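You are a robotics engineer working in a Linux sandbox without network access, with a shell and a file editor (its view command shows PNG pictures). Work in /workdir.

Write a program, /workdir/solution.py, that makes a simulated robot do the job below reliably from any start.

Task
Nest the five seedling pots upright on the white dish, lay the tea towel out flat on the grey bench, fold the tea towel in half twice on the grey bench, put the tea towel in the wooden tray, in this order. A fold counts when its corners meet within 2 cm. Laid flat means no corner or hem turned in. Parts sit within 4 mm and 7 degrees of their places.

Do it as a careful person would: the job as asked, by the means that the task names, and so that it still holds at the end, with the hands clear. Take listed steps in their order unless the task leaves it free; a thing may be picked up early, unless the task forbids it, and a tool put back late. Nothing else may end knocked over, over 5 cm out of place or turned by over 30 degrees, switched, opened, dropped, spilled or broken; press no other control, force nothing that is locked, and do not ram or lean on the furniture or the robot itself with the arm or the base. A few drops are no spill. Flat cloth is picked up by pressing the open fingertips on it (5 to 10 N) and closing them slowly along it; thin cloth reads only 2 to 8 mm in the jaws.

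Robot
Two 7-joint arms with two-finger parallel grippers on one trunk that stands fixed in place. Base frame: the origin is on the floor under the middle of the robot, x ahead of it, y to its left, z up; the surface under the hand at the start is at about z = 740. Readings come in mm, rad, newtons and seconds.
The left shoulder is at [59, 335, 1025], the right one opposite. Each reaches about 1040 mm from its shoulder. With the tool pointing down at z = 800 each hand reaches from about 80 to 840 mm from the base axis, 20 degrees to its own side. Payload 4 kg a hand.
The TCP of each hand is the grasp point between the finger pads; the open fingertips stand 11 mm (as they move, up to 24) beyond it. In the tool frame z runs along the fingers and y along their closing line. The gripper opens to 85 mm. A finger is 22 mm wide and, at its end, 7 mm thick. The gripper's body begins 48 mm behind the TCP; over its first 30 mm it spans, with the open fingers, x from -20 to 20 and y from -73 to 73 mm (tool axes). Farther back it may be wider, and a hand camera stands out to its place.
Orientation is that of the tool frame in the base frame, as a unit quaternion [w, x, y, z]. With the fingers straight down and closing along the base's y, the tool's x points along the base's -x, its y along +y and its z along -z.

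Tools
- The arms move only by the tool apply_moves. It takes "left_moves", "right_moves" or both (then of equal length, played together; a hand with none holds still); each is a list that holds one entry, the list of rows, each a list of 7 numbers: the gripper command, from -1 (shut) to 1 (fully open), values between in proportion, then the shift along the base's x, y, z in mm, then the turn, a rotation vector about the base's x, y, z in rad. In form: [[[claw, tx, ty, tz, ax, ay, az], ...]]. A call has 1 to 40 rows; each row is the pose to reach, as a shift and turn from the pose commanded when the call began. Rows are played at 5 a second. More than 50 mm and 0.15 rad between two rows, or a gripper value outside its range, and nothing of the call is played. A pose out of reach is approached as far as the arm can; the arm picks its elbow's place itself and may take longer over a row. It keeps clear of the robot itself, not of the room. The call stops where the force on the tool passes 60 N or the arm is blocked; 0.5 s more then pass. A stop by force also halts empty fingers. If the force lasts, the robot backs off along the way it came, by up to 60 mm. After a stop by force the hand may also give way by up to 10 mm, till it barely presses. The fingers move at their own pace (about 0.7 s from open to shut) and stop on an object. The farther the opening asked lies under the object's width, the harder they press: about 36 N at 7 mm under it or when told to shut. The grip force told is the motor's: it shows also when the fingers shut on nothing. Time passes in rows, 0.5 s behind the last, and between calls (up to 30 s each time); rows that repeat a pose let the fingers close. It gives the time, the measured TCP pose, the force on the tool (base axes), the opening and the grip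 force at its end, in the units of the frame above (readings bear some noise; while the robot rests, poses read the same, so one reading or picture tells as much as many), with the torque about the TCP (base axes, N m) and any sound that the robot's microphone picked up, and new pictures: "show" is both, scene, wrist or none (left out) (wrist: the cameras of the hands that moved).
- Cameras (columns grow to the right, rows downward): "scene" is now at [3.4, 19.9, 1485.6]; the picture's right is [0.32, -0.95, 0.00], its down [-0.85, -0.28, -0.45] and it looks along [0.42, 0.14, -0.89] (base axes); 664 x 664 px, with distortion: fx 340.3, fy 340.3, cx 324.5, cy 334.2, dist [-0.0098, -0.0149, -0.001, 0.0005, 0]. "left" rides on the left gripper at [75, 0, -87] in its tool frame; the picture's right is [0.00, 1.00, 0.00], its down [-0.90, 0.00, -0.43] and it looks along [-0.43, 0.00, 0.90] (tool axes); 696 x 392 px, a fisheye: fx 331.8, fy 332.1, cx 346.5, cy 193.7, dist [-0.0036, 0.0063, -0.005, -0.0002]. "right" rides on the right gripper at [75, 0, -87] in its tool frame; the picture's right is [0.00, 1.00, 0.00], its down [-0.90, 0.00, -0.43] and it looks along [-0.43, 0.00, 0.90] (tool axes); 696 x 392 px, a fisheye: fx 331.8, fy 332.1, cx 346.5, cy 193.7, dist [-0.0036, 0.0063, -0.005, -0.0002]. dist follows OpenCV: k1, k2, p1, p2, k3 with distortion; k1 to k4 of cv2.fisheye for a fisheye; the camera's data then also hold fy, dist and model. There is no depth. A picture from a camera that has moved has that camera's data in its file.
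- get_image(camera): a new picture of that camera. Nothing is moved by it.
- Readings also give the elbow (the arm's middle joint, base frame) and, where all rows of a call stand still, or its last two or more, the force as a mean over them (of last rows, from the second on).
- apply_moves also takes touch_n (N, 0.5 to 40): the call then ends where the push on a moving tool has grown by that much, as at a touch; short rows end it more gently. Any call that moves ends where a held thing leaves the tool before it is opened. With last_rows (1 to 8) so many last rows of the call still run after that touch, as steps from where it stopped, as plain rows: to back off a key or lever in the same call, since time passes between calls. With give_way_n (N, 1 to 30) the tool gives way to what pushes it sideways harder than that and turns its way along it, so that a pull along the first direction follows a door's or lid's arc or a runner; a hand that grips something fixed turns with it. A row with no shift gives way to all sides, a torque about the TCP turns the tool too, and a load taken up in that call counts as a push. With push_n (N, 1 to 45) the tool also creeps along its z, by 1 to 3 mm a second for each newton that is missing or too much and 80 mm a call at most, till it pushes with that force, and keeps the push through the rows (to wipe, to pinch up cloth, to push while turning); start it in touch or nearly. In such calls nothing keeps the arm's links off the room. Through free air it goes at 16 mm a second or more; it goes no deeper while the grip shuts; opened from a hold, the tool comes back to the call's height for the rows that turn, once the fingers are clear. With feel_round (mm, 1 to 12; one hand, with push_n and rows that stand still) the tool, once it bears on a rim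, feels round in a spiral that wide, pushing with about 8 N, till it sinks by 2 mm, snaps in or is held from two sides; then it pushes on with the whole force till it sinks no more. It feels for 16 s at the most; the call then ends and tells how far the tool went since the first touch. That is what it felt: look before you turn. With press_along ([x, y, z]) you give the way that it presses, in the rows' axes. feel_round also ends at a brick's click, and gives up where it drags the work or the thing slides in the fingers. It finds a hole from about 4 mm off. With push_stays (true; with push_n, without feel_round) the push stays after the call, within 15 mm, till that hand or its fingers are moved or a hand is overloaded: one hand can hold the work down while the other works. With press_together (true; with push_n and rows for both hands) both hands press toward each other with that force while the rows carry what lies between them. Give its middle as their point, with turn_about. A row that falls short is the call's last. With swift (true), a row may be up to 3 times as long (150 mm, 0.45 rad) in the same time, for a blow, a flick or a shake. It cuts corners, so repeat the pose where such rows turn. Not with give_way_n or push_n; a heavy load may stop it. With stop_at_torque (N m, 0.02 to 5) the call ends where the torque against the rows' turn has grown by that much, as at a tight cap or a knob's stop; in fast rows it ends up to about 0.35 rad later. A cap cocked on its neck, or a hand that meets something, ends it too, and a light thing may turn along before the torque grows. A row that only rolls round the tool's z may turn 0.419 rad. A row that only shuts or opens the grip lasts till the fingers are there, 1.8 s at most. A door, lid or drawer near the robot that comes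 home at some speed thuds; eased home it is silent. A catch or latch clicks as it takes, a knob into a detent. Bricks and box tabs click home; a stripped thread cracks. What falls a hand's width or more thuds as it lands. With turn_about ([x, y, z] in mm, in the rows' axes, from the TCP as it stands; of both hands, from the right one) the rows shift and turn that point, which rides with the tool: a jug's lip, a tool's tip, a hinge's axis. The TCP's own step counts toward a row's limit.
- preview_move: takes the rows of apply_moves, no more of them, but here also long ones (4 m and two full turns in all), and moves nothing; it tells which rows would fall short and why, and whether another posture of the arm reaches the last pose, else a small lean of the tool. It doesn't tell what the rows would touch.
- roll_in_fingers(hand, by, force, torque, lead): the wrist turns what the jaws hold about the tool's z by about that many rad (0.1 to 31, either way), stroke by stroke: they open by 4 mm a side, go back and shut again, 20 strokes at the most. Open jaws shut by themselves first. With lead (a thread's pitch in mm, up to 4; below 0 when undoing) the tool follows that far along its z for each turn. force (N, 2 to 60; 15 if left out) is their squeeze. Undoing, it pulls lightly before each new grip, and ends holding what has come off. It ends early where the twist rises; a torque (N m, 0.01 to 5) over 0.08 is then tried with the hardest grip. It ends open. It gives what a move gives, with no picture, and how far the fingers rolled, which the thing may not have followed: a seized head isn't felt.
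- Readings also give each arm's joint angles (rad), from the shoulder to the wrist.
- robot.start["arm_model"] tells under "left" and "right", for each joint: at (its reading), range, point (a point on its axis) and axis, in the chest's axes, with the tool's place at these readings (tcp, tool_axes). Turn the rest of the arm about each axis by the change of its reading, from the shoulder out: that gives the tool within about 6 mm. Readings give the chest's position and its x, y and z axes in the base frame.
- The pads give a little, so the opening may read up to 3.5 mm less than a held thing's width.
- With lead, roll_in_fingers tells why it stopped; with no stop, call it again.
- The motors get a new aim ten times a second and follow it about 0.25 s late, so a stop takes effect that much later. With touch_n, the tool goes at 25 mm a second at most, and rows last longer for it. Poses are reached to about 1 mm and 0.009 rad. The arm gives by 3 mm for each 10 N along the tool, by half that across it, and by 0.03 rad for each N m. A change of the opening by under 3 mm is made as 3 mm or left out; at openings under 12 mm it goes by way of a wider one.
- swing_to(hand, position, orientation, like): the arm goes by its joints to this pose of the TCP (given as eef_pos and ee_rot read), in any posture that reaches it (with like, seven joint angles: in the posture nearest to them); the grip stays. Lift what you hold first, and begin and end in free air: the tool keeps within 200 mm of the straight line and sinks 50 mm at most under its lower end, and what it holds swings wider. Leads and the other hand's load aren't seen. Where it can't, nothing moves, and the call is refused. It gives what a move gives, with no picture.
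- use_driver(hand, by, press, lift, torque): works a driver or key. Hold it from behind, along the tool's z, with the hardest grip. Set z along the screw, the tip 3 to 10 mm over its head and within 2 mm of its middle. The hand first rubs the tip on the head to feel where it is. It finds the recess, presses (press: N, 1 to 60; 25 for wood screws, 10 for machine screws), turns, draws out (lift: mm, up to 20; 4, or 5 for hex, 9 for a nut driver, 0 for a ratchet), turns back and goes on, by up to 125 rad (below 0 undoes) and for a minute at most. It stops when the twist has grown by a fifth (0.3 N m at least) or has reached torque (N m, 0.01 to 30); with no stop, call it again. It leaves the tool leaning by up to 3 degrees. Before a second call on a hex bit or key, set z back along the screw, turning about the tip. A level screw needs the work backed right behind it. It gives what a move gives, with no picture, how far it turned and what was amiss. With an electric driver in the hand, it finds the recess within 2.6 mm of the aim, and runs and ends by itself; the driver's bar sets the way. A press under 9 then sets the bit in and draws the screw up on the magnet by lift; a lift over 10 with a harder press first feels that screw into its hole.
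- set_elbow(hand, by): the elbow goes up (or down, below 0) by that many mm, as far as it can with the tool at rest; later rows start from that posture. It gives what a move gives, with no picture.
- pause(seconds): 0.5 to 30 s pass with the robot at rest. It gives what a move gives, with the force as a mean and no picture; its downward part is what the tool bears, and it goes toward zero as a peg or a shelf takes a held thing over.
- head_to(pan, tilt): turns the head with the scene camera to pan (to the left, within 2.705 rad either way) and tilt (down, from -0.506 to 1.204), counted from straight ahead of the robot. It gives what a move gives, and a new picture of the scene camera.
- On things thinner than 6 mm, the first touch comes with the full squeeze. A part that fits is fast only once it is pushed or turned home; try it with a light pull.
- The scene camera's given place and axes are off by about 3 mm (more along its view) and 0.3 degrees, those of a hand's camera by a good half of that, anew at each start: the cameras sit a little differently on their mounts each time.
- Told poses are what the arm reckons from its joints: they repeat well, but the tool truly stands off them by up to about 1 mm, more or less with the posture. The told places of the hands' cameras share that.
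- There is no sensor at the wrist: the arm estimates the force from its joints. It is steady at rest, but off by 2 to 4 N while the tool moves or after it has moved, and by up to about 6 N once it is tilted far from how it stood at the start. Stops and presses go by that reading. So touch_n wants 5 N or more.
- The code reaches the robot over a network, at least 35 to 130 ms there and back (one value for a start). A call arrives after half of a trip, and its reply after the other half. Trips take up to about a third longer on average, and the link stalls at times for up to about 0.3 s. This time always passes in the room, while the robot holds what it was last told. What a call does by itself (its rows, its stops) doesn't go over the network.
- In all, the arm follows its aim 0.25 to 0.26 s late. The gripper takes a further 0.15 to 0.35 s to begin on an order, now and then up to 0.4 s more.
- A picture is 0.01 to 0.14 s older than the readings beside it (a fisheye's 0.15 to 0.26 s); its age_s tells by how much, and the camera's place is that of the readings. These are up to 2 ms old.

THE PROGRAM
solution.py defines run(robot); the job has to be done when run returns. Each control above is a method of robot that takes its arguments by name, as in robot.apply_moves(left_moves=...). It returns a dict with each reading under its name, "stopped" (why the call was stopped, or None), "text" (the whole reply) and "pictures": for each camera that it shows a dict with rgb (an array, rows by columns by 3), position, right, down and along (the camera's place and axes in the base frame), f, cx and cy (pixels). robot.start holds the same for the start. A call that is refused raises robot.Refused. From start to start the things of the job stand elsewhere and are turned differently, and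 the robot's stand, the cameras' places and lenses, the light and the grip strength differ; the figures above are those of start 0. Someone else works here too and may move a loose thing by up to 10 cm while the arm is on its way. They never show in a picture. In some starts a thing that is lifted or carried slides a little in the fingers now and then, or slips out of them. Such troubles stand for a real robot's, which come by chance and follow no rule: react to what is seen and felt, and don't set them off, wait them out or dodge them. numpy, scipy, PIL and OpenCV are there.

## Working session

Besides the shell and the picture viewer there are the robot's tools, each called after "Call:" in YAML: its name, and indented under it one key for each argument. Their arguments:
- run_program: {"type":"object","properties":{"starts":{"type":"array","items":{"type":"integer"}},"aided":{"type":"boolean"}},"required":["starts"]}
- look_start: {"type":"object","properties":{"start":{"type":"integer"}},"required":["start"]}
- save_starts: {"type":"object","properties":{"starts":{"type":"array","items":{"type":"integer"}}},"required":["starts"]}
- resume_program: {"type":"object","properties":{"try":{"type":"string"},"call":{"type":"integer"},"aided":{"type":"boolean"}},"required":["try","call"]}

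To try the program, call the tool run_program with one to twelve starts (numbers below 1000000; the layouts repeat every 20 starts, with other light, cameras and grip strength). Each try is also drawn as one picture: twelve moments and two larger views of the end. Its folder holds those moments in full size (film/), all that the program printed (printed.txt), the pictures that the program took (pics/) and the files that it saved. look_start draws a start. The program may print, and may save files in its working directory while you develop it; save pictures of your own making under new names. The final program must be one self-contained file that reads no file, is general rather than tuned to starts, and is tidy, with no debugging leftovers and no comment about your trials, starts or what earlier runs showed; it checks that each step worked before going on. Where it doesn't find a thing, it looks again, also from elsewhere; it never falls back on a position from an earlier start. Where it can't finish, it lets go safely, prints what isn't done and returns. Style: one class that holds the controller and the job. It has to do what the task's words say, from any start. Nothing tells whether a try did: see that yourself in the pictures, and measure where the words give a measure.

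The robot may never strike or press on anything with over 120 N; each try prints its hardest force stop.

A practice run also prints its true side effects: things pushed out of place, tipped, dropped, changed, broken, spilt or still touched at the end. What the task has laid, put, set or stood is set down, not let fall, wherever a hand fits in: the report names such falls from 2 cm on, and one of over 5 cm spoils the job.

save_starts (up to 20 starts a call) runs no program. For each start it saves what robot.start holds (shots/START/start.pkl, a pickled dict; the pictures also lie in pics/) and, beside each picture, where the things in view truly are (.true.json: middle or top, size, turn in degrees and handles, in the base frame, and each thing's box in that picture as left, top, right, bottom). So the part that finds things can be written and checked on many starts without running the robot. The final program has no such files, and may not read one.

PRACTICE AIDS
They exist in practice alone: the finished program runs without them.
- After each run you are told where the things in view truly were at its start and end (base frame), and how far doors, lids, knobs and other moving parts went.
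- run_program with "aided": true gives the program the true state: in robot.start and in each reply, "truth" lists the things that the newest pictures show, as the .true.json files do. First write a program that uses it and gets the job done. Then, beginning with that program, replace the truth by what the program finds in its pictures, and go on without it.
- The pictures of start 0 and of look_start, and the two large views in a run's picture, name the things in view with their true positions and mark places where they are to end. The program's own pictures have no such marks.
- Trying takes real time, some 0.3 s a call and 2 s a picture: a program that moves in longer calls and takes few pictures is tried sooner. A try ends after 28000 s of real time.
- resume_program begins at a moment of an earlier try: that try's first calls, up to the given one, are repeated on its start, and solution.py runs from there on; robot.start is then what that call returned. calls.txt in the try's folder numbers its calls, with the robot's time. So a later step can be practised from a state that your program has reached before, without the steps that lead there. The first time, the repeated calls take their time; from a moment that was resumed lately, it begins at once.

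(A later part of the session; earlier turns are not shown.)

```bash
cd /workdir; wc -l dev/main.py dev/wrap.py dev/x7.py; sed -n 1,420p dev/main.py
```

```text
 1082 dev/main.py
  121 dev/wrap.py
   74 dev/x7.py
 1277 total
"""Nest the seedling pots on the dish, lay the tea towel flat, fold it twice and put it in the tray.

Places and directions in a plane are complex numbers, x + iy in the base frame. A hand's pose is the
place and height of its shut fingertips, the bearing of its camera, its lean and its opening.
"""
from collections import namedtuple
from contextlib import suppress

import cv2
import numpy as np
from scipy import ndimage, optimize
from scipy.spatial.transform import Rotation

HANDS = ("left", "right")
OTHER = {"left": "right", "right": "left"}
SIDE = {"left": 1, "right": -1}
INWARD = {"left": -np.pi / 2, "right": np.pi / 2}
SHOULDER = {"left": 59 + 335j, "right": 59 - 335j}
SHOULDER_Z = 1025.0
TIP = 24.0
WRIST = 334.0
BENCH = 740.0
FOOT = 540 + 0j

POT_RADIUS, POT_HEIGHT, POT_PITCH, POTS = 29.0, 56.0, 18.0, 5
POT_PARTS = (((8.5, 29.0), (-8.5, 29.0)), ((-8.5, 24.5), (-47.5, 17.0)))
LYING_TILT, LYING_COLLAR = 1.26, 30.0
DISH_RADIUS, DISH_HEIGHT, DISH_FLOOR = 37.0, 12.0, 4.0
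LENGTH, WIDTH = 492.0, 340.0
FOLDED_LENGTH, FOLDED_WIDTH = 244.0, 166.0
PERIOD, BAND = 49.2, 13.0
PEAK = 2.18
TAIL = 20.0
HEM = {False: BAND / 2, True: PERIOD - BAND / 2}

Corner = namedtuple("Corner", "at axis white out")


class Trouble(Exception):
    """A step did not work."""


def pose(at=np.nan, z=np.nan, yaw=np.nan, lean=np.nan, gap=np.nan):
    """A way point; what is left out stays as it is."""
    return np.array([at, z, yaw, lean, gap], complex)


def heading(angle):
    return np.exp(1j * angle)


def unit(vector):
    return vector / max(abs(vector), 1e-9)


def tilt(lean):
    return Rotation.from_rotvec([lean.imag, -lean.real, 0])


def tool_frame(way):
    """The TCP and the rotation of a pose."""
    turn = tilt(way[3]) * Rotation.from_euler("xz", [np.pi, way[2].real])
    return np.array([way[0].real, way[0].imag, way[1].real]) - turn.apply([0, 0, TIP]), turn


def level(z):
    """The map from places to points of a level plane."""
    return lambda at: np.stack([at.real, at.imag, np.full(np.shape(at), float(z))], -1)


def upright(foot, along):
    """The map from (length + i height) to points of an upright plane."""
    return lambda at: np.stack([foot.real + along.real * at.real, foot.imag + along.imag * at.real, at.imag], -1)


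def grid(u0, u1, v0, v1, step):
    return np.arange(u0, u1 + 0.01, step)[:, None] + 1j * np.arange(v0, v1 + 0.01, step)


def project(pic, points):
    rel = points - pic["position"]
    x, y, z = rel @ pic["right"], rel @ pic["down"], rel @ pic["along"]
    k = pic["dist"]
    if pic["model"] == "fisheye":
        r = np.hypot(x, y) + 1e-9
        t = np.arctan2(r, z)
        scale = t * np.polyval([k[3], k[2], k[1], k[0], 1], t * t) / r
        u, v = x * scale, y * scale
    else:
        a, b = x / np.maximum(z, 1e-3), y / np.maximum(z, 1e-3)
        r2 = np.minimum(a * a + b * b, 2.5)
        scale = np.polyval([k[4], k[1], k[0], 1], r2)
        u = a * scale + 2 * k[2] * a * b + k[3] * (r2 + 2 * a * a)
        v = b * scale + k[2] * (r2 + 2 * b * b) + 2 * k[3] * a * b
    return np.clip(pic["f"] * u + pic["cx"], -9, 9999), np.clip(pic["fy"] * v + pic["cy"], -9, 9999)


def sample(pic, layer, points):
    """A layer of the picture at a 2-D array of points; NaN where they are out of view."""
    u, v = project(pic, points)
    return cv2.remap(pic[layer], u.astype(np.float32), v.astype(np.float32), cv2.INTER_LINEAR, borderValue=np.nan)


def with_layers(pic):
    """Adds colour layers that are measured against the bench, so light and colour cast drop out."""
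    pic = dict(pic, colour=cv2.GaussianBlur(np.asarray(pic["rgb"], np.float32), (0, 0), 0.6) + 4)
    seen = sample(pic, "colour", level(BENCH)(grid(220, 900, -400, 750, 12))).reshape(-1, 3)
    seen = seen[np.all(seen > 0, axis=1)]
    if len(seen) < 50:
        seen = pic["colour"].reshape(-1, 3)
    white = np.median(seen[seen.min(1) >= np.median(seen.min(1))], 0)
    red, green, blue = np.moveaxis(pic["colour"] / white, 2, 0).astype(np.float32)
    dark = np.maximum(red, blue) < 0.22
    pic["light"] = np.log((red + green + blue) / 3)
    pic["red"] = np.log(red / green)
    pic["yellow"] = np.log(green / blue)
    pic["blue"] = np.where(dark, np.nan, np.clip((1 - red / blue) / 0.55, 0, 1)).astype(np.float32)
    return pic


def descend(cost, start, step):
    simplex = start + np.vstack([np.zeros(len(start)), step * np.eye(len(start))])
    return optimize.minimize(cost, start, method="Nelder-Mead", options=dict(initial_simplex=simplex, xatol=0.2))


def camera_place(pic):
    return complex(*pic["position"][:2])


def fit_rim(pic, layer, guess, z, radius, spread):
    """Fits a circle to where a layer falls off, on the side away from the camera.

    Gives its centre, the height at which it has the known radius, and the share of it that fits.
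    """
    centre, size = guess, radius
    for reach in (8, 4):
        rays = unit(centre - camera_place(pic)) * heading(np.linspace(-spread, spread, 60))
        steps = size + np.arange(-reach, reach, 0.25)
        values = sample(pic, layer, level(z)(centre + rays[:, None] * steps))
        if layer == "red":
            values = np.minimum(values, 0.55)
        fall = -ndimage.gaussian_filter1d(np.nan_to_num(values, nan=9), 3, axis=1, order=1)
        edge = centre + rays * steps[fall.argmax(1)]
        fit = optimize.least_squares(lambda p: abs(edge - p[0] - 1j * p[1]) - p[2],
                                     [centre.real, centre.imag, size], loss="cauchy", f_scale=0.5)
        centre, size = complex(*fit.x[:2]), fit.x[2]
    scale = radius / size
    good = (abs(fit.fun) < 1.0) & (fall.max(1) > 0.003)
    return (camera_place(pic) + (centre - camera_place(pic)) * scale,
            pic["position"][2] + (z - pic["position"][2]) * scale, good.mean())


def ring(inner, outer, step):
    half = step * np.ceil(outer / step)
    r = abs(grid(-half, half, -half, half, step))
    mask = ((r >= inner) & (r <= outer)).astype(np.float32)
    return mask / mask.sum()


def find_pots(pic, z):
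    """Places of the pot rims that show at a height."""
    cells = grid(170, 900, -450, 900, 2.0)
    clay = (sample(pic, "red", level(z)(cells)) > 0.45).astype(np.float32)
    inside = cv2.filter2D(clay, -1, ring(0, POT_RADIUS - 2, 2.0))
    score = inside - 0.6 * cv2.filter2D(clay, -1, ring(POT_RADIUS + 1, POT_RADIUS + 7, 2.0))
    pots = []
    while score.max() > 0.55:
        pots.append(cells.flat[score.argmax()])
        score[abs(cells - pots[-1]) < 1.8 * POT_RADIUS] = 0
    return pots


def fit_lying_pot(pic, guess):
    """The middle of a lying pot's collar, the bearing of its mouth, and the share of its outline that fits."""
    clay, circle = pic["red"] > 0.25, heading(np.arange(20) * np.pi / 10)
    parts = [np.vstack([level(z)(radius * circle) for z, radius in part]) for part in POT_PARTS]

    def misfit(p):
        drawn = np.zeros(clay.shape, np.uint8)
        for part in parts:
            points = tilt(-LYING_TILT * heading(p[2] / 30)).apply(part) + [p[0], p[1], BENCH + LYING_COLLAR]
            cv2.fillConvexPoly(drawn, cv2.convexHull(np.c_[project(pic, points)].round().astype(np.int32)), 1)
        return -clay[drawn > 0].sum() / max(drawn.sum(), 1)

    starts = [np.array([at.real, at.imag, 30 * angle]) for angle in np.arange(8) * np.pi / 4
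              for at in [guess + 12 * heading(angle)]]
    fit = min((descend(misfit, start, 8) for start in starts), key=lambda fit: fit.fun)
    return complex(*fit.x[:2]), fit.x[2] / 30, -fit.fun


def find_edge(pic, around):
    """How far ahead the bench begins."""
    cells = around.imag * 1j + grid(130, 260, -150, 150, 1.0)
    light = np.nan_to_num(sample(pic, "light", level(BENCH)(cells)))
    return np.median(cells.real[ndimage.gaussian_filter1d(light, 2, axis=0, order=1).argmax(0), 0])


def find_tray(pic):
    """The tray's middle, its long axis, its length and its width, or None."""
    cells = grid(190, 900, -550, 750, 2.0)
    red, yellow = (sample(pic, layer, level(BENCH + 28)(cells)) for layer in ("red", "yellow"))
    wood = ndimage.binary_opening((red > 0.17) & (red < 0.5) & (yellow > 0.3) & (yellow < 1.0), np.ones((4, 4)))
    labels, _ = ndimage.label(wood)
    for k in np.argsort(-np.bincount(labels.ravel())[1:])[:3]:
        spots = cells[labels == k + 1]
        centre, size, angle = cv2.minAreaRect(np.c_[spots.real, spots.imag].astype(np.float32))
        if 200 < min(size) < 275 and 280 < max(size) < 350:
            axis = heading(np.radians(angle)) * (1 if size[0] > size[1] else 1j)
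            return complex(*centre), axis * np.sign(axis.real), max(size), min(size)
    return None


def find_dish(pic, around, reach):
    """The best match for a colourless disc that is lighter than its surround all the way round."""
    cells = around + grid(-reach - 45, reach + 45, -reach - 45, reach + 45, 1.5)
    points = level(BENCH + DISH_HEIGHT)(cells)
    light = sample(pic, "light", points)
    plain = (abs(sample(pic, "red", points)) < 0.15) & (light > -0.8)
    light = cv2.GaussianBlur(np.where(plain, light, np.nan), (0, 0), 0.8)
    steps = []
    for ray in heading(np.arange(24) * np.pi / 12):
        inner, outer = (ray * r / 1.5 for r in (DISH_RADIUS - 3, DISH_RADIUS + 3))
        steps.append(np.roll(light, (-round(inner.real), -round(inner.imag)), (0, 1))
                     - np.roll(light, (-round(outer.real), -round(outer.imag)), (0, 1)))
    score = np.clip(np.nan_to_num(steps), -0.1, 0.06).mean(0) / 0.06
    score[cv2.filter2D(plain.astype(np.float32), -1, ring(0, DISH_RADIUS - 4, 1.5)) < 0.9] = 0
    score[abs(cells - around) > reach] = 0
    return cells.flat[score.argmax()], score.max()


def stripe_depth(at, count, width):
    """How far inside the stripes a place is; the first stripe runs from 0 to i * width."""
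    nearest = np.clip(np.round(at.real / PERIOD), 0, count - 1) * PERIOD
    return np.minimum(BAND / 2 - abs(at.real - nearest), abs(width) / 2 - abs(at.imag - width / 2))


def find_stripes(pic, plane, count, width, window, guess, reach, angles):
    """Fits the part of the stripe pattern inside a window.

    Gives the end of the first stripe, the direction across the stripes, and how well they fit (0 to 1).
    """
    step = 3.0
    cells = grid(*window, step)
    middle = cells.mean()
    pattern = np.clip(stripe_depth(cells, count, width) / 2, -1, 1).astype(np.float32)
    reach = step * round(reach / step)
    wide = grid(window[0] - reach, window[1] + reach, window[2] - reach, window[3] + reach, step)
    best = (-np.inf,)
    for angle in angles:
        blue = np.nan_to_num(sample(pic, "blue", plane(guess + heading(angle) * (wide - middle))))
        _, score, _, (j, i) = cv2.minMaxLoc(cv2.matchTemplate(blue, pattern, cv2.TM_CCORR))
        if score > best[0]:
            best = score, guess + heading(angle) * (wide[i, j] - cells[0, 0]), angle
    cells = grid(*window, 1.5)
    depth = stripe_depth(cells, count, width)
    pattern = np.clip(depth / 2, -1, 1)
    arm = abs(cells[0, 0] - middle)

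    def seen(p):
        return np.nan_to_num(sample(pic, "blue", plane(complex(p[0], p[1]) + heading(p[2] / arm) * (cells - middle))))

    fit = descend(lambda p: -(seen(p) * pattern).mean(), np.array([best[1].real, best[1].imag, best[2] * arm]), 3)
    blue = seen(fit.x) > 0.5
    quality = blue[depth > 2.5].mean() - blue[depth < -3].sum() / (depth > 0).sum()
    axis = heading(fit.x[2] / arm)
    return complex(*fit.x[:2]) - axis * middle, axis, quality


def sharp_rise(profile):
    """The highest rise near the middle of a profile, over and above the slope beside it."""
    smooth = ndimage.uniform_filter1d(profile, 4)
    rise = smooth[6:] - smooth[:-6]
    return (rise[6:-6] - np.maximum(np.minimum(rise[:-12], rise[12:]), 0)).max()


def white_corner(pic, tip, axis, side):
    """Whether both edges of a white corner show at a place, and whether they run on right to its tip."""
    cells = grid(-14, 28, -14, 66, 1.0)
    points = level(BENCH + 2)(tip + axis * (cells.real + 1j * side * cells.imag))
    light, red, yellow = (sample(pic, layer, points) for layer in ("light", "red", "yellow"))
    if not (light[16:] > np.median(light[-4:]) - 0.45).all() or yellow[16:].max() > 0.4:
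        return False, False
    cloth = light + 2 * red + yellow
    edges = sharp_rise(cloth[18:, :29].mean(0)), sharp_rise(cloth[:29, 22:].mean(1))
    ends = sharp_rise(cloth[16:29, :29].mean(0)), sharp_rise(cloth[:29, 16:29].mean(1))
    return min(edges) > 0.01, sum(ends) > min(sum(edges) / 2, 0.04)


def find_corner(pic, guess, side, bearings, reach, least=0.6):
    """A corner of the towel: its place, its long edge's direction, whether its hem is white and its tip lies out."""
    window = (-51, 60, *sorted((-30 * side, 70 * side)))
    end, axis, quality = find_stripes(pic, level(BENCH + 2), 2, side * WIDTH, window, guess, reach, bearings)
    if quality < least:
        raise Trouble("a corner of the towel does not show")
    white, out = map(bool, white_corner(pic, end - axis * HEM[True], axis, side))
    if not white:
        tip = level(BENCH + 2)(end + axis * grid(-3, 3, *sorted((4 * side, 14 * side)), 1.0))
        out = bool(sample(pic, "blue", tip).mean() > 0.5)
    return Corner(end - axis * HEM[white], axis, white, out)


def lies_flat(hems):
    """Whether all four tips lie out, a full length and width apart, with one white hem and one blue."""
    if len(hems) < 2:
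        return False
    far, near = hems[1], hems[-1]
    return (all(corner.out for hem in hems.values() for corner in hem.values())
            and all(abs(abs(far[hand].at - near[hand].at) - LENGTH) < 12 and far[hand].white != near[hand].white for hand in HANDS)
            and all(abs(abs(hem["left"].at - hem["right"].at) - WIDTH) < 14 for hem in hems.values())
            and far["left"].white == far["right"].white)


def stripe_reach(pic, z, start, along, out):
    """How far the stripes of any layer reach beyond a line, at the near and at the far end of the folded towel."""
    cells = grid(-10, FOLDED_LENGTH + 10, -45, 45, 1.0)
    blue = sample(pic, "blue", level(z)(start + along * cells.real + out * cells.imag)) > 0.5
    reach = np.where(ndimage.binary_opening(blue, np.ones((5, 1))), cells.imag + 0.5, -45).max(1)
    return np.array([reach[:80].max(), reach[-115:].max()])


def hanging_outline(before, after, plane, cells):
    """For each column of an upright plane, how far down the cloth has come between two pictures."""
    points = plane(cells)
    old, new = (np.sqrt(np.exp(sample(pic, "light", points))) * 2 for pic in (before, after))
    plain = [(sample(pic, "red", points) < 0.2) & (sample(pic, "yellow", points) < 0.35) for pic in (before, after)]
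    blue = sample(after, "blue", points) > 0.5
    change = new - old * np.nanmedian(new / old)
    sharp, busy = (np.nan_to_num(ndimage.gaussian_gradient_magnitude(layer, 1.2)) for layer in (change, old))
    sharp = (sharp > max(0.008, 3.5 * np.median(sharp)) + 0.2 * busy) & ndimage.binary_erosion(plain[1], iterations=4)
    cloth = ndimage.binary_opening(sharp | plain[1] & (abs(change) > 0.2) | blue, np.ones((2, 2)))
    labels, _ = ndimage.label(ndimage.binary_dilation(cloth, iterations=2))
    joined = np.bincount(labels.ravel(), (blue | cloth & (cells.imag > cells.imag.max() - 45)).ravel()) > 30
    return np.where(joined[labels] & cloth, cells.imag + 3, np.inf).min(1)


def lowest_tip(outlines, heights, eye, plane, cells):
    """The lowest tip of a cloth that was seen at three heights, or None; a nearer tip seems to sink faster."""
    across, last = cells.real[:, 0], outlines[-1]
    tips = []
    for k in np.flatnonzero((last == ndimage.minimum_filter1d(last, 31)) & (last < last.min() + 40)):
        column = across[(abs(across - across[k]) < 15) & (last < last[k] + 3)].mean()
        seen = np.array([outline[abs(across - column) < 9].min() for outline in outlines])
        if np.isfinite(seen).all() and abs(seen[0] + seen[2] - 2 * seen[1]) < 7:
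            depth = (heights[0] - heights[2]) / max(seen[0] - seen[2], 1)
            if 0.45 < depth < 1.6:
                tips.append(eye + depth * (plane(np.array(column + 1j * seen[2])) - eye))
    return min(tips, key=lambda tip: tip[2], default=None)


class Job:
    def __init__(self, robot):
        self.robot = robot
        self.now = robot.start
        self.yaw = {hand: np.pi for hand in HANDS}
        self.gap = {hand: 85.0 for hand in HANDS}
        self.nested = 0
        self.skew = 0

    # Moving and looking

    def state(self, hand):
        w, x, y, z = self.now[hand + "_ee_rot"]
        turn = Rotation.from_quat([x, y, z, w])
        axis = turn.apply([0, 0, 1])
        tip = np.array(self.now[hand + "_eef_pos"]) + TIP * axis
        lean = unit(complex(*axis[:2])) * np.arccos(np.clip(-axis[2], -1, 1))
        side = complex(*(tilt(lean).inv() * turn).apply([1, 0, 0])[:2])
        self.yaw[hand] += np.angle(side / heading(self.yaw[hand]))
        return pose(complex(*tip[:2]), tip[2], self.yaw[hand], lean, self.gap[hand])

    def place(self, hand):
        return self.state(hand)[0]

    def height(self, hand):
        return self.state(hand)[1].real

    def opening(self, hand):
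        return self.now[hand + "_finger_gap"]

    def move(self, ways, step=44.0, hold=0, **options):
        """Takes the hands together through their way points; False where the robot stopped early."""
        goals, legs = {hand: self.state(hand) for hand in ways}, []
        for k in range(max(map(len, ways.values()))):
            points = {hand: way[min(k, len(way) - 1)] for hand, way in ways.items()}
            goals = {hand: np.where(np.isnan(points[hand]), goals[hand], points[hand]) for hand in ways}
            legs.append(goals)
        while legs:
            rows = [{hand: self.state(hand) for hand in ways}]
            while legs and len(rows) <= 34:
                here, there = rows[-1], legs[0]
                change = [abs(there[hand] - here[hand]) for hand in ways]
                count = int(np.ceil(max(max(np.hypot(c[0], c[1]) / step, (c[2] + c[3]) / 0.14, 1) for c in change)))
                fits = min(count, 35 - len(rows))
                rows += [{hand: here[hand] + (there[hand] - here[hand]) * (k + 1) / count for hand in ways}
                         for k in range(fits)]
                if fits == count:
                    legs.pop(0)
            if not self.play(rows + ([] if legs else rows[-1:] * hold), options):
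                return False
            if legs and self.miss(rows[-1]) > 40:
                raise Trouble("a pose is out of reach")
        if not options and self.miss(goals) > 25:
            raise Trouble("a pose is out of reach")
        return True

    def play(self, rows, options):
        moves = {}
        for hand in rows[0]:
            start, facing = tool_frame(rows[0][hand])
            lines = []
            for row in rows[1:]:
                tcp, turn = tool_frame(row[hand])
                claw = np.clip(row[hand][4].real / 42.5 - 1, -1, 1)
                lines.append([float(x) for x in (claw, *(tcp - start), *(turn * facing.inv()).as_rotvec())])
            moves[hand + "_moves"] = [lines]
        try:
            self.now = self.robot.apply_moves(**moves, **options)
        except self.robot.Refused as refusal:
            raise Trouble(f"a move was refused: {refusal}") from refusal
        for hand, last in rows[-1].items():
```

```bash
cd /workdir; sed -n 420,800p dev/main.py
```

```text
        for hand, last in rows[-1].items():
            self.gap[hand] = last[4].real
            self.yaw[hand] = (self.yaw[hand] + last[2].real) / 2
        if "left the tool" in (self.now["stopped"] or ""):
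            raise Trouble("what the hand held slipped out")
        return not self.now["stopped"]

    def miss(self, goals):
        return max(np.hypot(*abs(self.state(hand) - goal)[:2]) for hand, goal in goals.items())

    def go(self, hand, *way, **options):
        return self.move({hand: way}, **options)

    def travel(self, ways, **options):
        """A move that nothing should stop."""
        if not self.move(ways, **options):
            raise Trouble(self.now["stopped"])

    def look(self, camera):
        return with_layers(self.robot.get_image(camera=camera)["pictures"][camera])

    def lean_for(self, hand, at, z, toward, lean=0):
        """Adds to a lean the least in one direction with which a hand reaches a place."""
        for angle in sorted(np.arange(-10, 20) * 0.05, key=abs):
            total = lean + angle * toward
            wrist = at - WRIST * np.sin(abs(total)) * unit(total) - SHOULDER[hand]
            if 262 < np.hypot(abs(wrist), z + WRIST * np.cos(abs(total)) - SHOULDER_Z) < 700:
                return total
        raise Trouble("a place is out of reach")

    def over(self, hand, at, z, yaw, gap=np.nan, lean=0):
        """A pose whose closing line stays level, leaning as far as the reach needs."""
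        return pose(at, z, yaw, self.lean_for(hand, at, z, heading(yaw), lean), gap)

    def reaching(self, hand, at, z, yaw, lean):
        """A pose that leans further, in line with the arm, where the reach needs it."""
        return pose(at, z, yaw, self.lean_for(hand, at, z, unit(at - SHOULDER[hand]), lean))

    def rise(self, hand, z):
        return pose(z=max(z, self.height(hand)))

    def twisted(self, hand):
        joints = self.now[hand + "_joint angles"]
        return joints[1] < -0.15 or abs(joints[2]) > 1.1

    def unwind(self, hand):
        """Turns a nearly upright upper arm back about its own axis; the hand stays where it is."""
        joints = self.now[hand + "_joint angles"]
        if abs(joints[2]) > 0.4:
            like = [float(np.angle(heading(joints[0] - joints[2]))), abs(joints[1]), 0.0, *joints[3:]]
            with suppress(self.robot.Refused):
                self.now = self.robot.swing_to(hand=hand, position=self.now[hand + "_eef_pos"],
                                               orientation=self.now[hand + "_ee_rot"], like=like)

    def park(self, *hands):
        for hand in filter(self.twisted, hands):
            self.go(hand, self.rise(hand, 930), pose(370 + 440j * SIDE[hand], 1040, -1.2 * SIDE[hand], 0, 85))
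            self.unwind(hand)
        self.travel({hand: [self.rise(hand, 930), pose(450 + 560j * SIDE[hand], 1000, -1.2 * SIDE[hand], 0, 85)]
                     for hand in hands})

    def locate_tray(self):
        for pan, nod in ((0.1, 1.0), (-0.25, 1.1), (0.4, 0.9)):
            self.now = self.robot.head_to(pan=pan, tilt=nod)
            self.tray = find_tray(self.look("scene"))
            if self.tray:
                return
        for at in (450 - 250j, 450 + 0j):
            self.travel({"right": [self.over("right", at, 1080, INWARD["right"], 85)]}, hold=1)
            self.tray = find_tray(self.look("right"))
            self.park("right")
            if self.tray:
                return
        raise Trouble("the tray does not show")

    # The pots

    def stack_top(self, count):
        return BENCH + DISH_FLOOR + POT_HEIGHT + POT_PITCH * (count - 1)

    def rim(self, pic, layer, guess, z, radius, spread):
        """Fits a rim in a picture of the left hand, allowing for how its camera sits."""
        centre, z, share = fit_rim(pic, layer, guess, z, radius, spread)
        return centre - self.skew * heading(self.yaw["left"]), z, share

    def overview(self, around):
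        self.travel({"left": [self.rise("left", 900), self.over("left", around - 20j, 1050, -np.pi / 2, 85)]}, hold=1)
        return self.look("left")

    def locate_dish(self):
        """Finds the dish from two opposite sides, which also shows how far off the camera sits."""
        self.now = self.robot.head_to(pan=0.25, tilt=1.0)
        pots = find_pots(self.look("scene"), BENCH + POT_HEIGHT)
        around = np.mean(pots) if pots else 450 + 450j
        for shift in (80, 100 - 120j, 100 + 120j, -60):
            pic = self.overview(around + shift)
            self.dish, score = find_dish(pic, around, 300)
            if score > 0.7:
                break
        else:
            raise Trouble("the dish does not show")
        self.edge = find_edge(pic, camera_place(pic))
        self.skew, seen = 0, []
        for yaw in (-np.pi / 2, np.pi / 2):
            self.travel({"left": [pose(self.dish - 50 * heading(yaw), 850, yaw, 0)]}, hold=2)
            pic = self.look("left")
            self.dish, _ = find_dish(pic, self.dish, 110)
            seen.append(self.rim(pic, "light", self.dish, BENCH + DISH_HEIGHT, DISH_RADIUS, 2.6)[0])
        if abs(seen[1] - seen[0]) < 12:
            self.dish, self.skew = np.mean(seen), (seen[1] - seen[0]) / 2j

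    def locate_stack(self, pic):
        """Follows the dish if it has been moved, and counts the pots on it by the height of the top rim."""
        if self.nested:
            top = self.stack_top(self.nested)
            fits = [self.rim(pic, "red", pot, top, POT_RADIUS, 2.2) for pot in find_pots(pic, top) if abs(pot - self.dish) < 110]
            fits = [fit for fit in fits if fit[2] > 0.6 and fit[1] < self.height("left") - 10]
            if not fits:
                raise Trouble("the stack does not show")
            centre, z, _ = min(fits, key=lambda fit: abs(fit[0] - self.dish) + 3 * abs(fit[1] - top))
            self.nested = int(np.clip(round((z - self.stack_top(0)) / POT_PITCH), 1, POTS))
        else:
            centre, score = find_dish(pic, self.dish, 110)
            if score < 0.6:
                raise Trouble("the dish does not show")
            centre = self.rim(pic, "light", centre, BENCH + DISH_HEIGHT, DISH_RADIUS, 2.6)[0]
        if abs(centre - self.dish) > 6:
            self.dish = centre

    def loose_pots(self, pic):
        pots = [pot for pot in find_pots(pic, BENCH + POT_HEIGHT) if abs(pot - self.dish) > 55]
        return sorted(pots, key=lambda pot: abs(pot - self.dish))

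    def nest_pots(self):
        self.locate_dish()
        pots = []
        for attempt in range(4 * POTS):
            try:
                if self.nested == POTS:
                    self.travel({"left": [pose(self.dish - 55 * heading(self.yaw["left"]), self.stack_top(POTS) + 50)]}, hold=1)
                    self.locate_stack(self.look("left"))
                    if self.nested == POTS:
                        return
                if not pots:
                    pots = self.loose_pots(self.overview(self.dish - 70 + 50j + (attempt > 0) * 110 * heading(attempt)))
                if pots:
                    self.set_pot(self.take_pot(pots.pop(0), pots))
            except Trouble as trouble:
                print("Trying a pot again:", trouble)
                pots = []
        raise Trouble("not all pots could be nested")

    def take_pot(self, pot, others):
        others = np.array([*others, self.dish])

        def room(yaw):
            fingers = pot + heading(yaw) * np.array([11 + 48j, -11 + 48j, 11 - 48j, -11 - 48j])
            return min(abs(fingers[:, None] - others).min(), POT_RADIUS + 22) - abs(yaw)

        yaw = max(np.linspace(-np.pi / 2, np.pi / 2, 13), key=room)
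        rim = BENCH + POT_HEIGHT
        clear = max(rim, self.stack_top(self.nested)) + 25
        self.travel({"left": [self.rise("left", clear), self.over("left", pot, clear, yaw, 74), pose(z=rim + 35)]}, hold=1)
        pic = self.look("left")
        near = [seen for seen in find_pots(pic, rim) if abs(seen - pot) < 25]
        if not near:
            raise Trouble("the pot has moved")
        pot, z, share = self.rim(pic, "red", near[0], rim, POT_RADIUS, 1.8)
        if share < 0.6 or abs(z - rim) > 12:
            self.stand_up(pic, near[0], others)
            raise Trouble("the pot was not upright")
        self.travel({"left": [self.over("left", pot, rim + 8, yaw)]})
        self.go("left", pose(pot, rim - 17), step=5, touch_n=8)
        if self.height("left") < rim - 12:
            self.go("left", pose(gap=52))
        if not self.has_pot():
            self.go("left", pose(gap=74))
            raise Trouble("the pot was missed")
        return yaw

    def stand_up(self, pic, pot, others):
        """Takes a lying pot by its collar with the hand leaning, and tips it upright onto a free spot."""
        collar, mouth, share = fit_lying_pot(pic, pot)
        if share < 0.94:
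            return
        clear = self.stack_top(POTS) + 40
        mouth = (mouth + 2.3) % (2 * np.pi) - 2.3

        def grip(at, z, yaw, lean, beyond):
            return pose(at + beyond * np.sin(lean) * heading(yaw), z - beyond * np.cos(lean), yaw, lean * heading(yaw))

        z, lean = BENCH + LYING_COLLAR, -0.4
        self.travel({"left": [pose(z=clear), pose(collar, clear, mouth, 0, 78), grip(collar, z, mouth, lean, -45)]})
        self.go("left", grip(collar, z, mouth, lean, 12), step=5, touch_n=10)
        self.go("left", pose(gap=52))
        if not self.has_pot():
            self.go("left", pose(gap=78))
            return
        spots = (self.dish + grid(-230, -30, 40, 170, 10.0)).ravel()
        spots = spots[abs(spots + 300j - SHOULDER["left"]) < 680]
        spot = spots[abs(spots[:, None] - others).min(1).argmax()]
        z, yaw = BENCH + POT_HEIGHT - 8.5, -np.pi / 2
        self.travel({"left": [pose(z=clear), grip(spot, clear + 12, yaw, lean, 12),
                              grip(spot, clear, yaw, lean + LYING_TILT, 12), grip(spot, z + 15, yaw, lean + LYING_TILT, 12)]})
        self.go("left", pose(z=self.height("left") - 18), step=3, touch_n=5)
        self.go("left", pose(gap=76))
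        self.travel({"left": [grip(spot, z, yaw, lean + LYING_TILT, -50), pose(z=clear)]}, step=25)

    def has_pot(self):
        return 54.5 < self.opening("left") < 62

    def set_pot(self, yaw):
        carry = max(self.stack_top(self.nested), BENCH + POT_HEIGHT) + POT_HEIGHT - 3
        self.travel({"left": [pose(z=carry), pose(self.dish - 55 * heading(yaw), carry, yaw, 0)]}, hold=1)
        self.locate_stack(self.look("left"))
        if not self.has_pot():
            raise Trouble("the pot slipped out")
        seat = self.stack_top(self.nested + 1) - 17
        self.travel({"left": [pose(self.dish, carry, yaw, 0)]})
        self.go("left", pose(self.dish, seat - 4, yaw, 0), step=5, touch_n=5)
        self.go("left", pose(gap=72))
        self.travel({"left": [pose(z=seat + 45)]})
        self.nested += 1

    # Holding cloth

    def press(self, spots, gap, push=9.0, layers=1):
        """Presses the fingertips on the cloth; spots holds a place, a yaw and a lean for each hand."""
        touch = np.interp(gap, [0, 30, 45, 60, 85], [1.5, 1, -0.5, -3.7, -12]) + BENCH + 2.5 * layers
        self.travel({hand: [self.over(hand, at, touch + z, yaw, gap, lean) for z in (45, 5)]
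                     for hand, (at, yaw, lean) in spots.items()})
        self.bear_down(spots, push)

    def bear_down(self, hands, push):
        for _ in range(4):
            self.move({hand: [pose()] for hand in hands}, hold=2, push_n=push)
            if all(self.now[hand + "_contact_force"][2] > push - 3 for hand in hands):
                return

    def shut(self, hands, push, steps=1, shift=0):
        """Closes the pressed fingers in steps, while the hands move on by a shift."""
        shares = np.arange(1, steps + 1) / steps
        self.move({hand: [pose(self.place(hand) + share * shift, gap=self.gap[hand] * (1 - share) * (share < 0.85))
                          for share in shares if share < 0.85 or share == 1] for hand in hands},
                  hold=3 * (steps > 1), push_n=push)

    def pinch(self, spots, gap, push=9.0, steps=1, **options):
        self.press(spots, gap, push, **options)
        self.shut(spots, push, steps)

    def holds(self, hand):
        return self.opening(hand) > 1.1

    def carry(self, ways, **options):
        self.travel(ways, **options)
        if not all(map(self.holds, ways)):
            raise Trouble("the towel slipped out")

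    def pair(self, middle, half, z, lean=0, roll=0, slope=0, shy=0):
        """Poses of both hands side by side, their cameras toward each other.

        The right hand rolls as it leans, the left one may shy from the pots, and the line between them may slope.
        """
        step, rise = 1j * half * np.cos(slope), half * np.sin(slope)
        return [self.reaching("left", middle + step, z + rise, INWARD["left"], lean + 1j * shy),
                self.reaching("right", middle - step, z - rise, INWARD["right"] + roll * lean, lean)]

    def carry_pairs(self, pairs, **options):
        self.carry(dict(zip(HANDS, zip(*pairs))), **options)

    # Laying the towel flat

    def grab_heap(self, hand):
        cells = grid(self.edge, 760, -450, 700, 3.0)
        spots = cells[sample(self.look("scene"), "blue", level(BENCH + 20)(cells)) > 0.5]
        at = spots[abs(spots - spots.mean()).argmin()]
        yaw = INWARD[hand] / 2
        self.travel({hand: [self.over(hand, at, 950, yaw, 60), self.over(hand, at, 830, yaw)]})
        self.go(hand, pose(z=BENCH - 8), step=5, touch_n=5)
        self.move({hand: [pose(gap=0)]}, push_n=7)
        self.carry({hand: [pose(z=950), pose(z=1150, lean=0.7 * unit(at - SHOULDER[hand]))]}, step=35)

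    def hoist(self, holder, at, z):
        high = heading(-1.2 * SIDE[holder])
        self.carry({holder: [pose(at, z, np.angle(high), 1.5 * high)]}, step=35)
        self.unwind(holder)

    def find_tip(self, holder, facing):
        """Lowers the hanging towel in steps before the other hand's camera, till its lowest tip is located."""
        taker = OTHER[holder]
        self.hoist(holder, FOOT, 1610)
        self.travel({taker: [pose(FOOT - 170 * facing, 935, np.angle(facing), 1.58 * facing, 85)]}, hold=8)
        pic = self.look(taker)
        plane, cells = upright(FOOT, 1j * facing), grid(-180, 180, 850, 1050, 1.5)
        outlines, heights = [], []
        for z in range(1570, 1000, -40):
            self.carry({holder: [pose(FOOT, z)]}, step=20, hold=2)
            before, pic = pic, self.look(taker)
            outlines.append(hanging_outline(before, pic, plane, cells))
            heights.append(self.height(holder))
            tip = lowest_tip(outlines[-3:], heights[-3:], pic["position"], plane, cells) if len(heights) > 2 else None
            if tip is not None and 890 < tip[2] < 1030:
                return complex(*tip[:2]), tip[2]
            if outlines[-1].min() < 865:
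                break
        return None

    def take_lowest(self, holder):
        """Hangs the towel from one hand and takes its lowest corner with the other; gives the length between."""
        taker = OTHER[holder]
        for bearing in (1.3, 1.5, 1.2, 1.4):
            facing = heading(-bearing * SIDE[taker])
            tip = self.find_tip(holder, facing)
            if tip is None:
                continue
            at, z = tip[0], tip[1] + 21
            self.travel({taker: [pose(at - 90 * facing, z), pose(at + 22 * facing, z)]}, step=30)
            self.go(taker, pose(gap=0))
            if self.holds(taker):
                self.go(holder, pose(z=min(self.height(holder) + 110, 1615)), step=5, touch_n=5)
                length = np.hypot(abs(self.place(holder) - self.place(taker)), self.height(holder) - self.height(taker))
                self.carry({holder: [pose(z=self.height(holder) - 15)], taker: [pose()]})
                return length
            self.go(taker, pose(gap=85))
            self.travel({taker: [pose(at - 120 * facing)]})
        raise Trouble("the towel's lowest corner could not be taken")

    def hand_over(self, holder, length):
        """Brings the lower hand over the upper one, which lets go where the towel falls clear of the bench."""
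        taker, side = OTHER[holder], 1j * SIDE[holder]
        low, high = self.height(taker), 1420
        self.carry({holder: [pose(FOOT + 100 * side, low + 0.8 * length), pose(z=high - 0.45 * length)],
                    taker: [pose(FOOT - 60 * side, low + 0.1 * length), pose(z=high)]}, step=35)
        self.go(holder, pose(gap=85))
        self.travel({holder: [pose(FOOT + 200 * side)]})
        if self.twisted(holder):
            self.park(holder)

    def lay_diagonal(self, length):
        """Lays the towel down from two opposite corners, so that the other two stick out; the left hand lets go."""
        half = length / 2 - 12
        y = 1j * (self.dish.imag + 5 - half)

        def both(x, z, left, right):
            return [self.reaching("left", x + y + 1j * half, z, -1.1, -1j * left),
                    self.reaching("right", x + y - 1j * half, z, np.pi / 2, 1j * right)]

        self.carry_pairs([both(540, 1130, 0.2, 0.4)], step=35, hold=2)
        self.carry_pairs([both(590, 1090, 0.2, 0.4), both(460, 1000, 0.2, 0.3), both(350, 900, 0.3, 0.2),
                          both(260, 800, 0.35, 0)], step=28)
        self.go("left", pose(z=780))
        self.go("left", pose(gap=60))
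        self.travel({"left": [pose(self.place("left") + 50j, 850), pose(z=930)]})

    def view_peaks(self):
        """A picture of the two corners that stick out, and where the right one is expected."""
        guess = self.place("right") - 250j * heading(PEAK)
        self.travel({"left": [self.rise("left", 930), self.over("left", guess + 10, 950, PEAK - 1.5 * np.pi, 85)]}, hold=1)
        return self.look("left"), guess

    def uncover(self, pic, guess):
        """Turns the left corner's flap back from where it covers the right one."""
        corner, axis, *_ = find_corner(pic, guess + 240j, -1, -PEAK + np.arange(-8, 9) * 0.1, 130)
        self.pinch({"left": (corner + axis * (40 - 22j), np.angle(1j * axis), 0)}, 54)
        at = self.place("left")
        way = [(at - 40, 830), (at - 120, 825), (280 + 1j * at.imag, 780)]
        self.carry({"left": [self.reaching("left", spot, z, np.angle(1j * axis), 0) for spot, z in way]}, step=25)
        self.go("left", pose(gap=60))

    def pinch_peak(self):
        """The left hand pinches the corner that shares a hem with the right hand's."""
        for look in range(2):
            pic, guess = self.view_peaks()
            with suppress(Trouble):
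                corner, axis, *_ = find_corner(pic, guess, 1, PEAK + np.arange(-8, 9) * 0.1, 130, 0.75)
                break
            if not look:
                self.uncover(pic, guess)
        else:
            raise Trouble("the towel's second corner does not show")
        self.pinch({"left": (corner + axis * (TAIL + 26j), np.angle(-axis) - np.pi / 2, 0)}, 2 * TAIL + 5)
```

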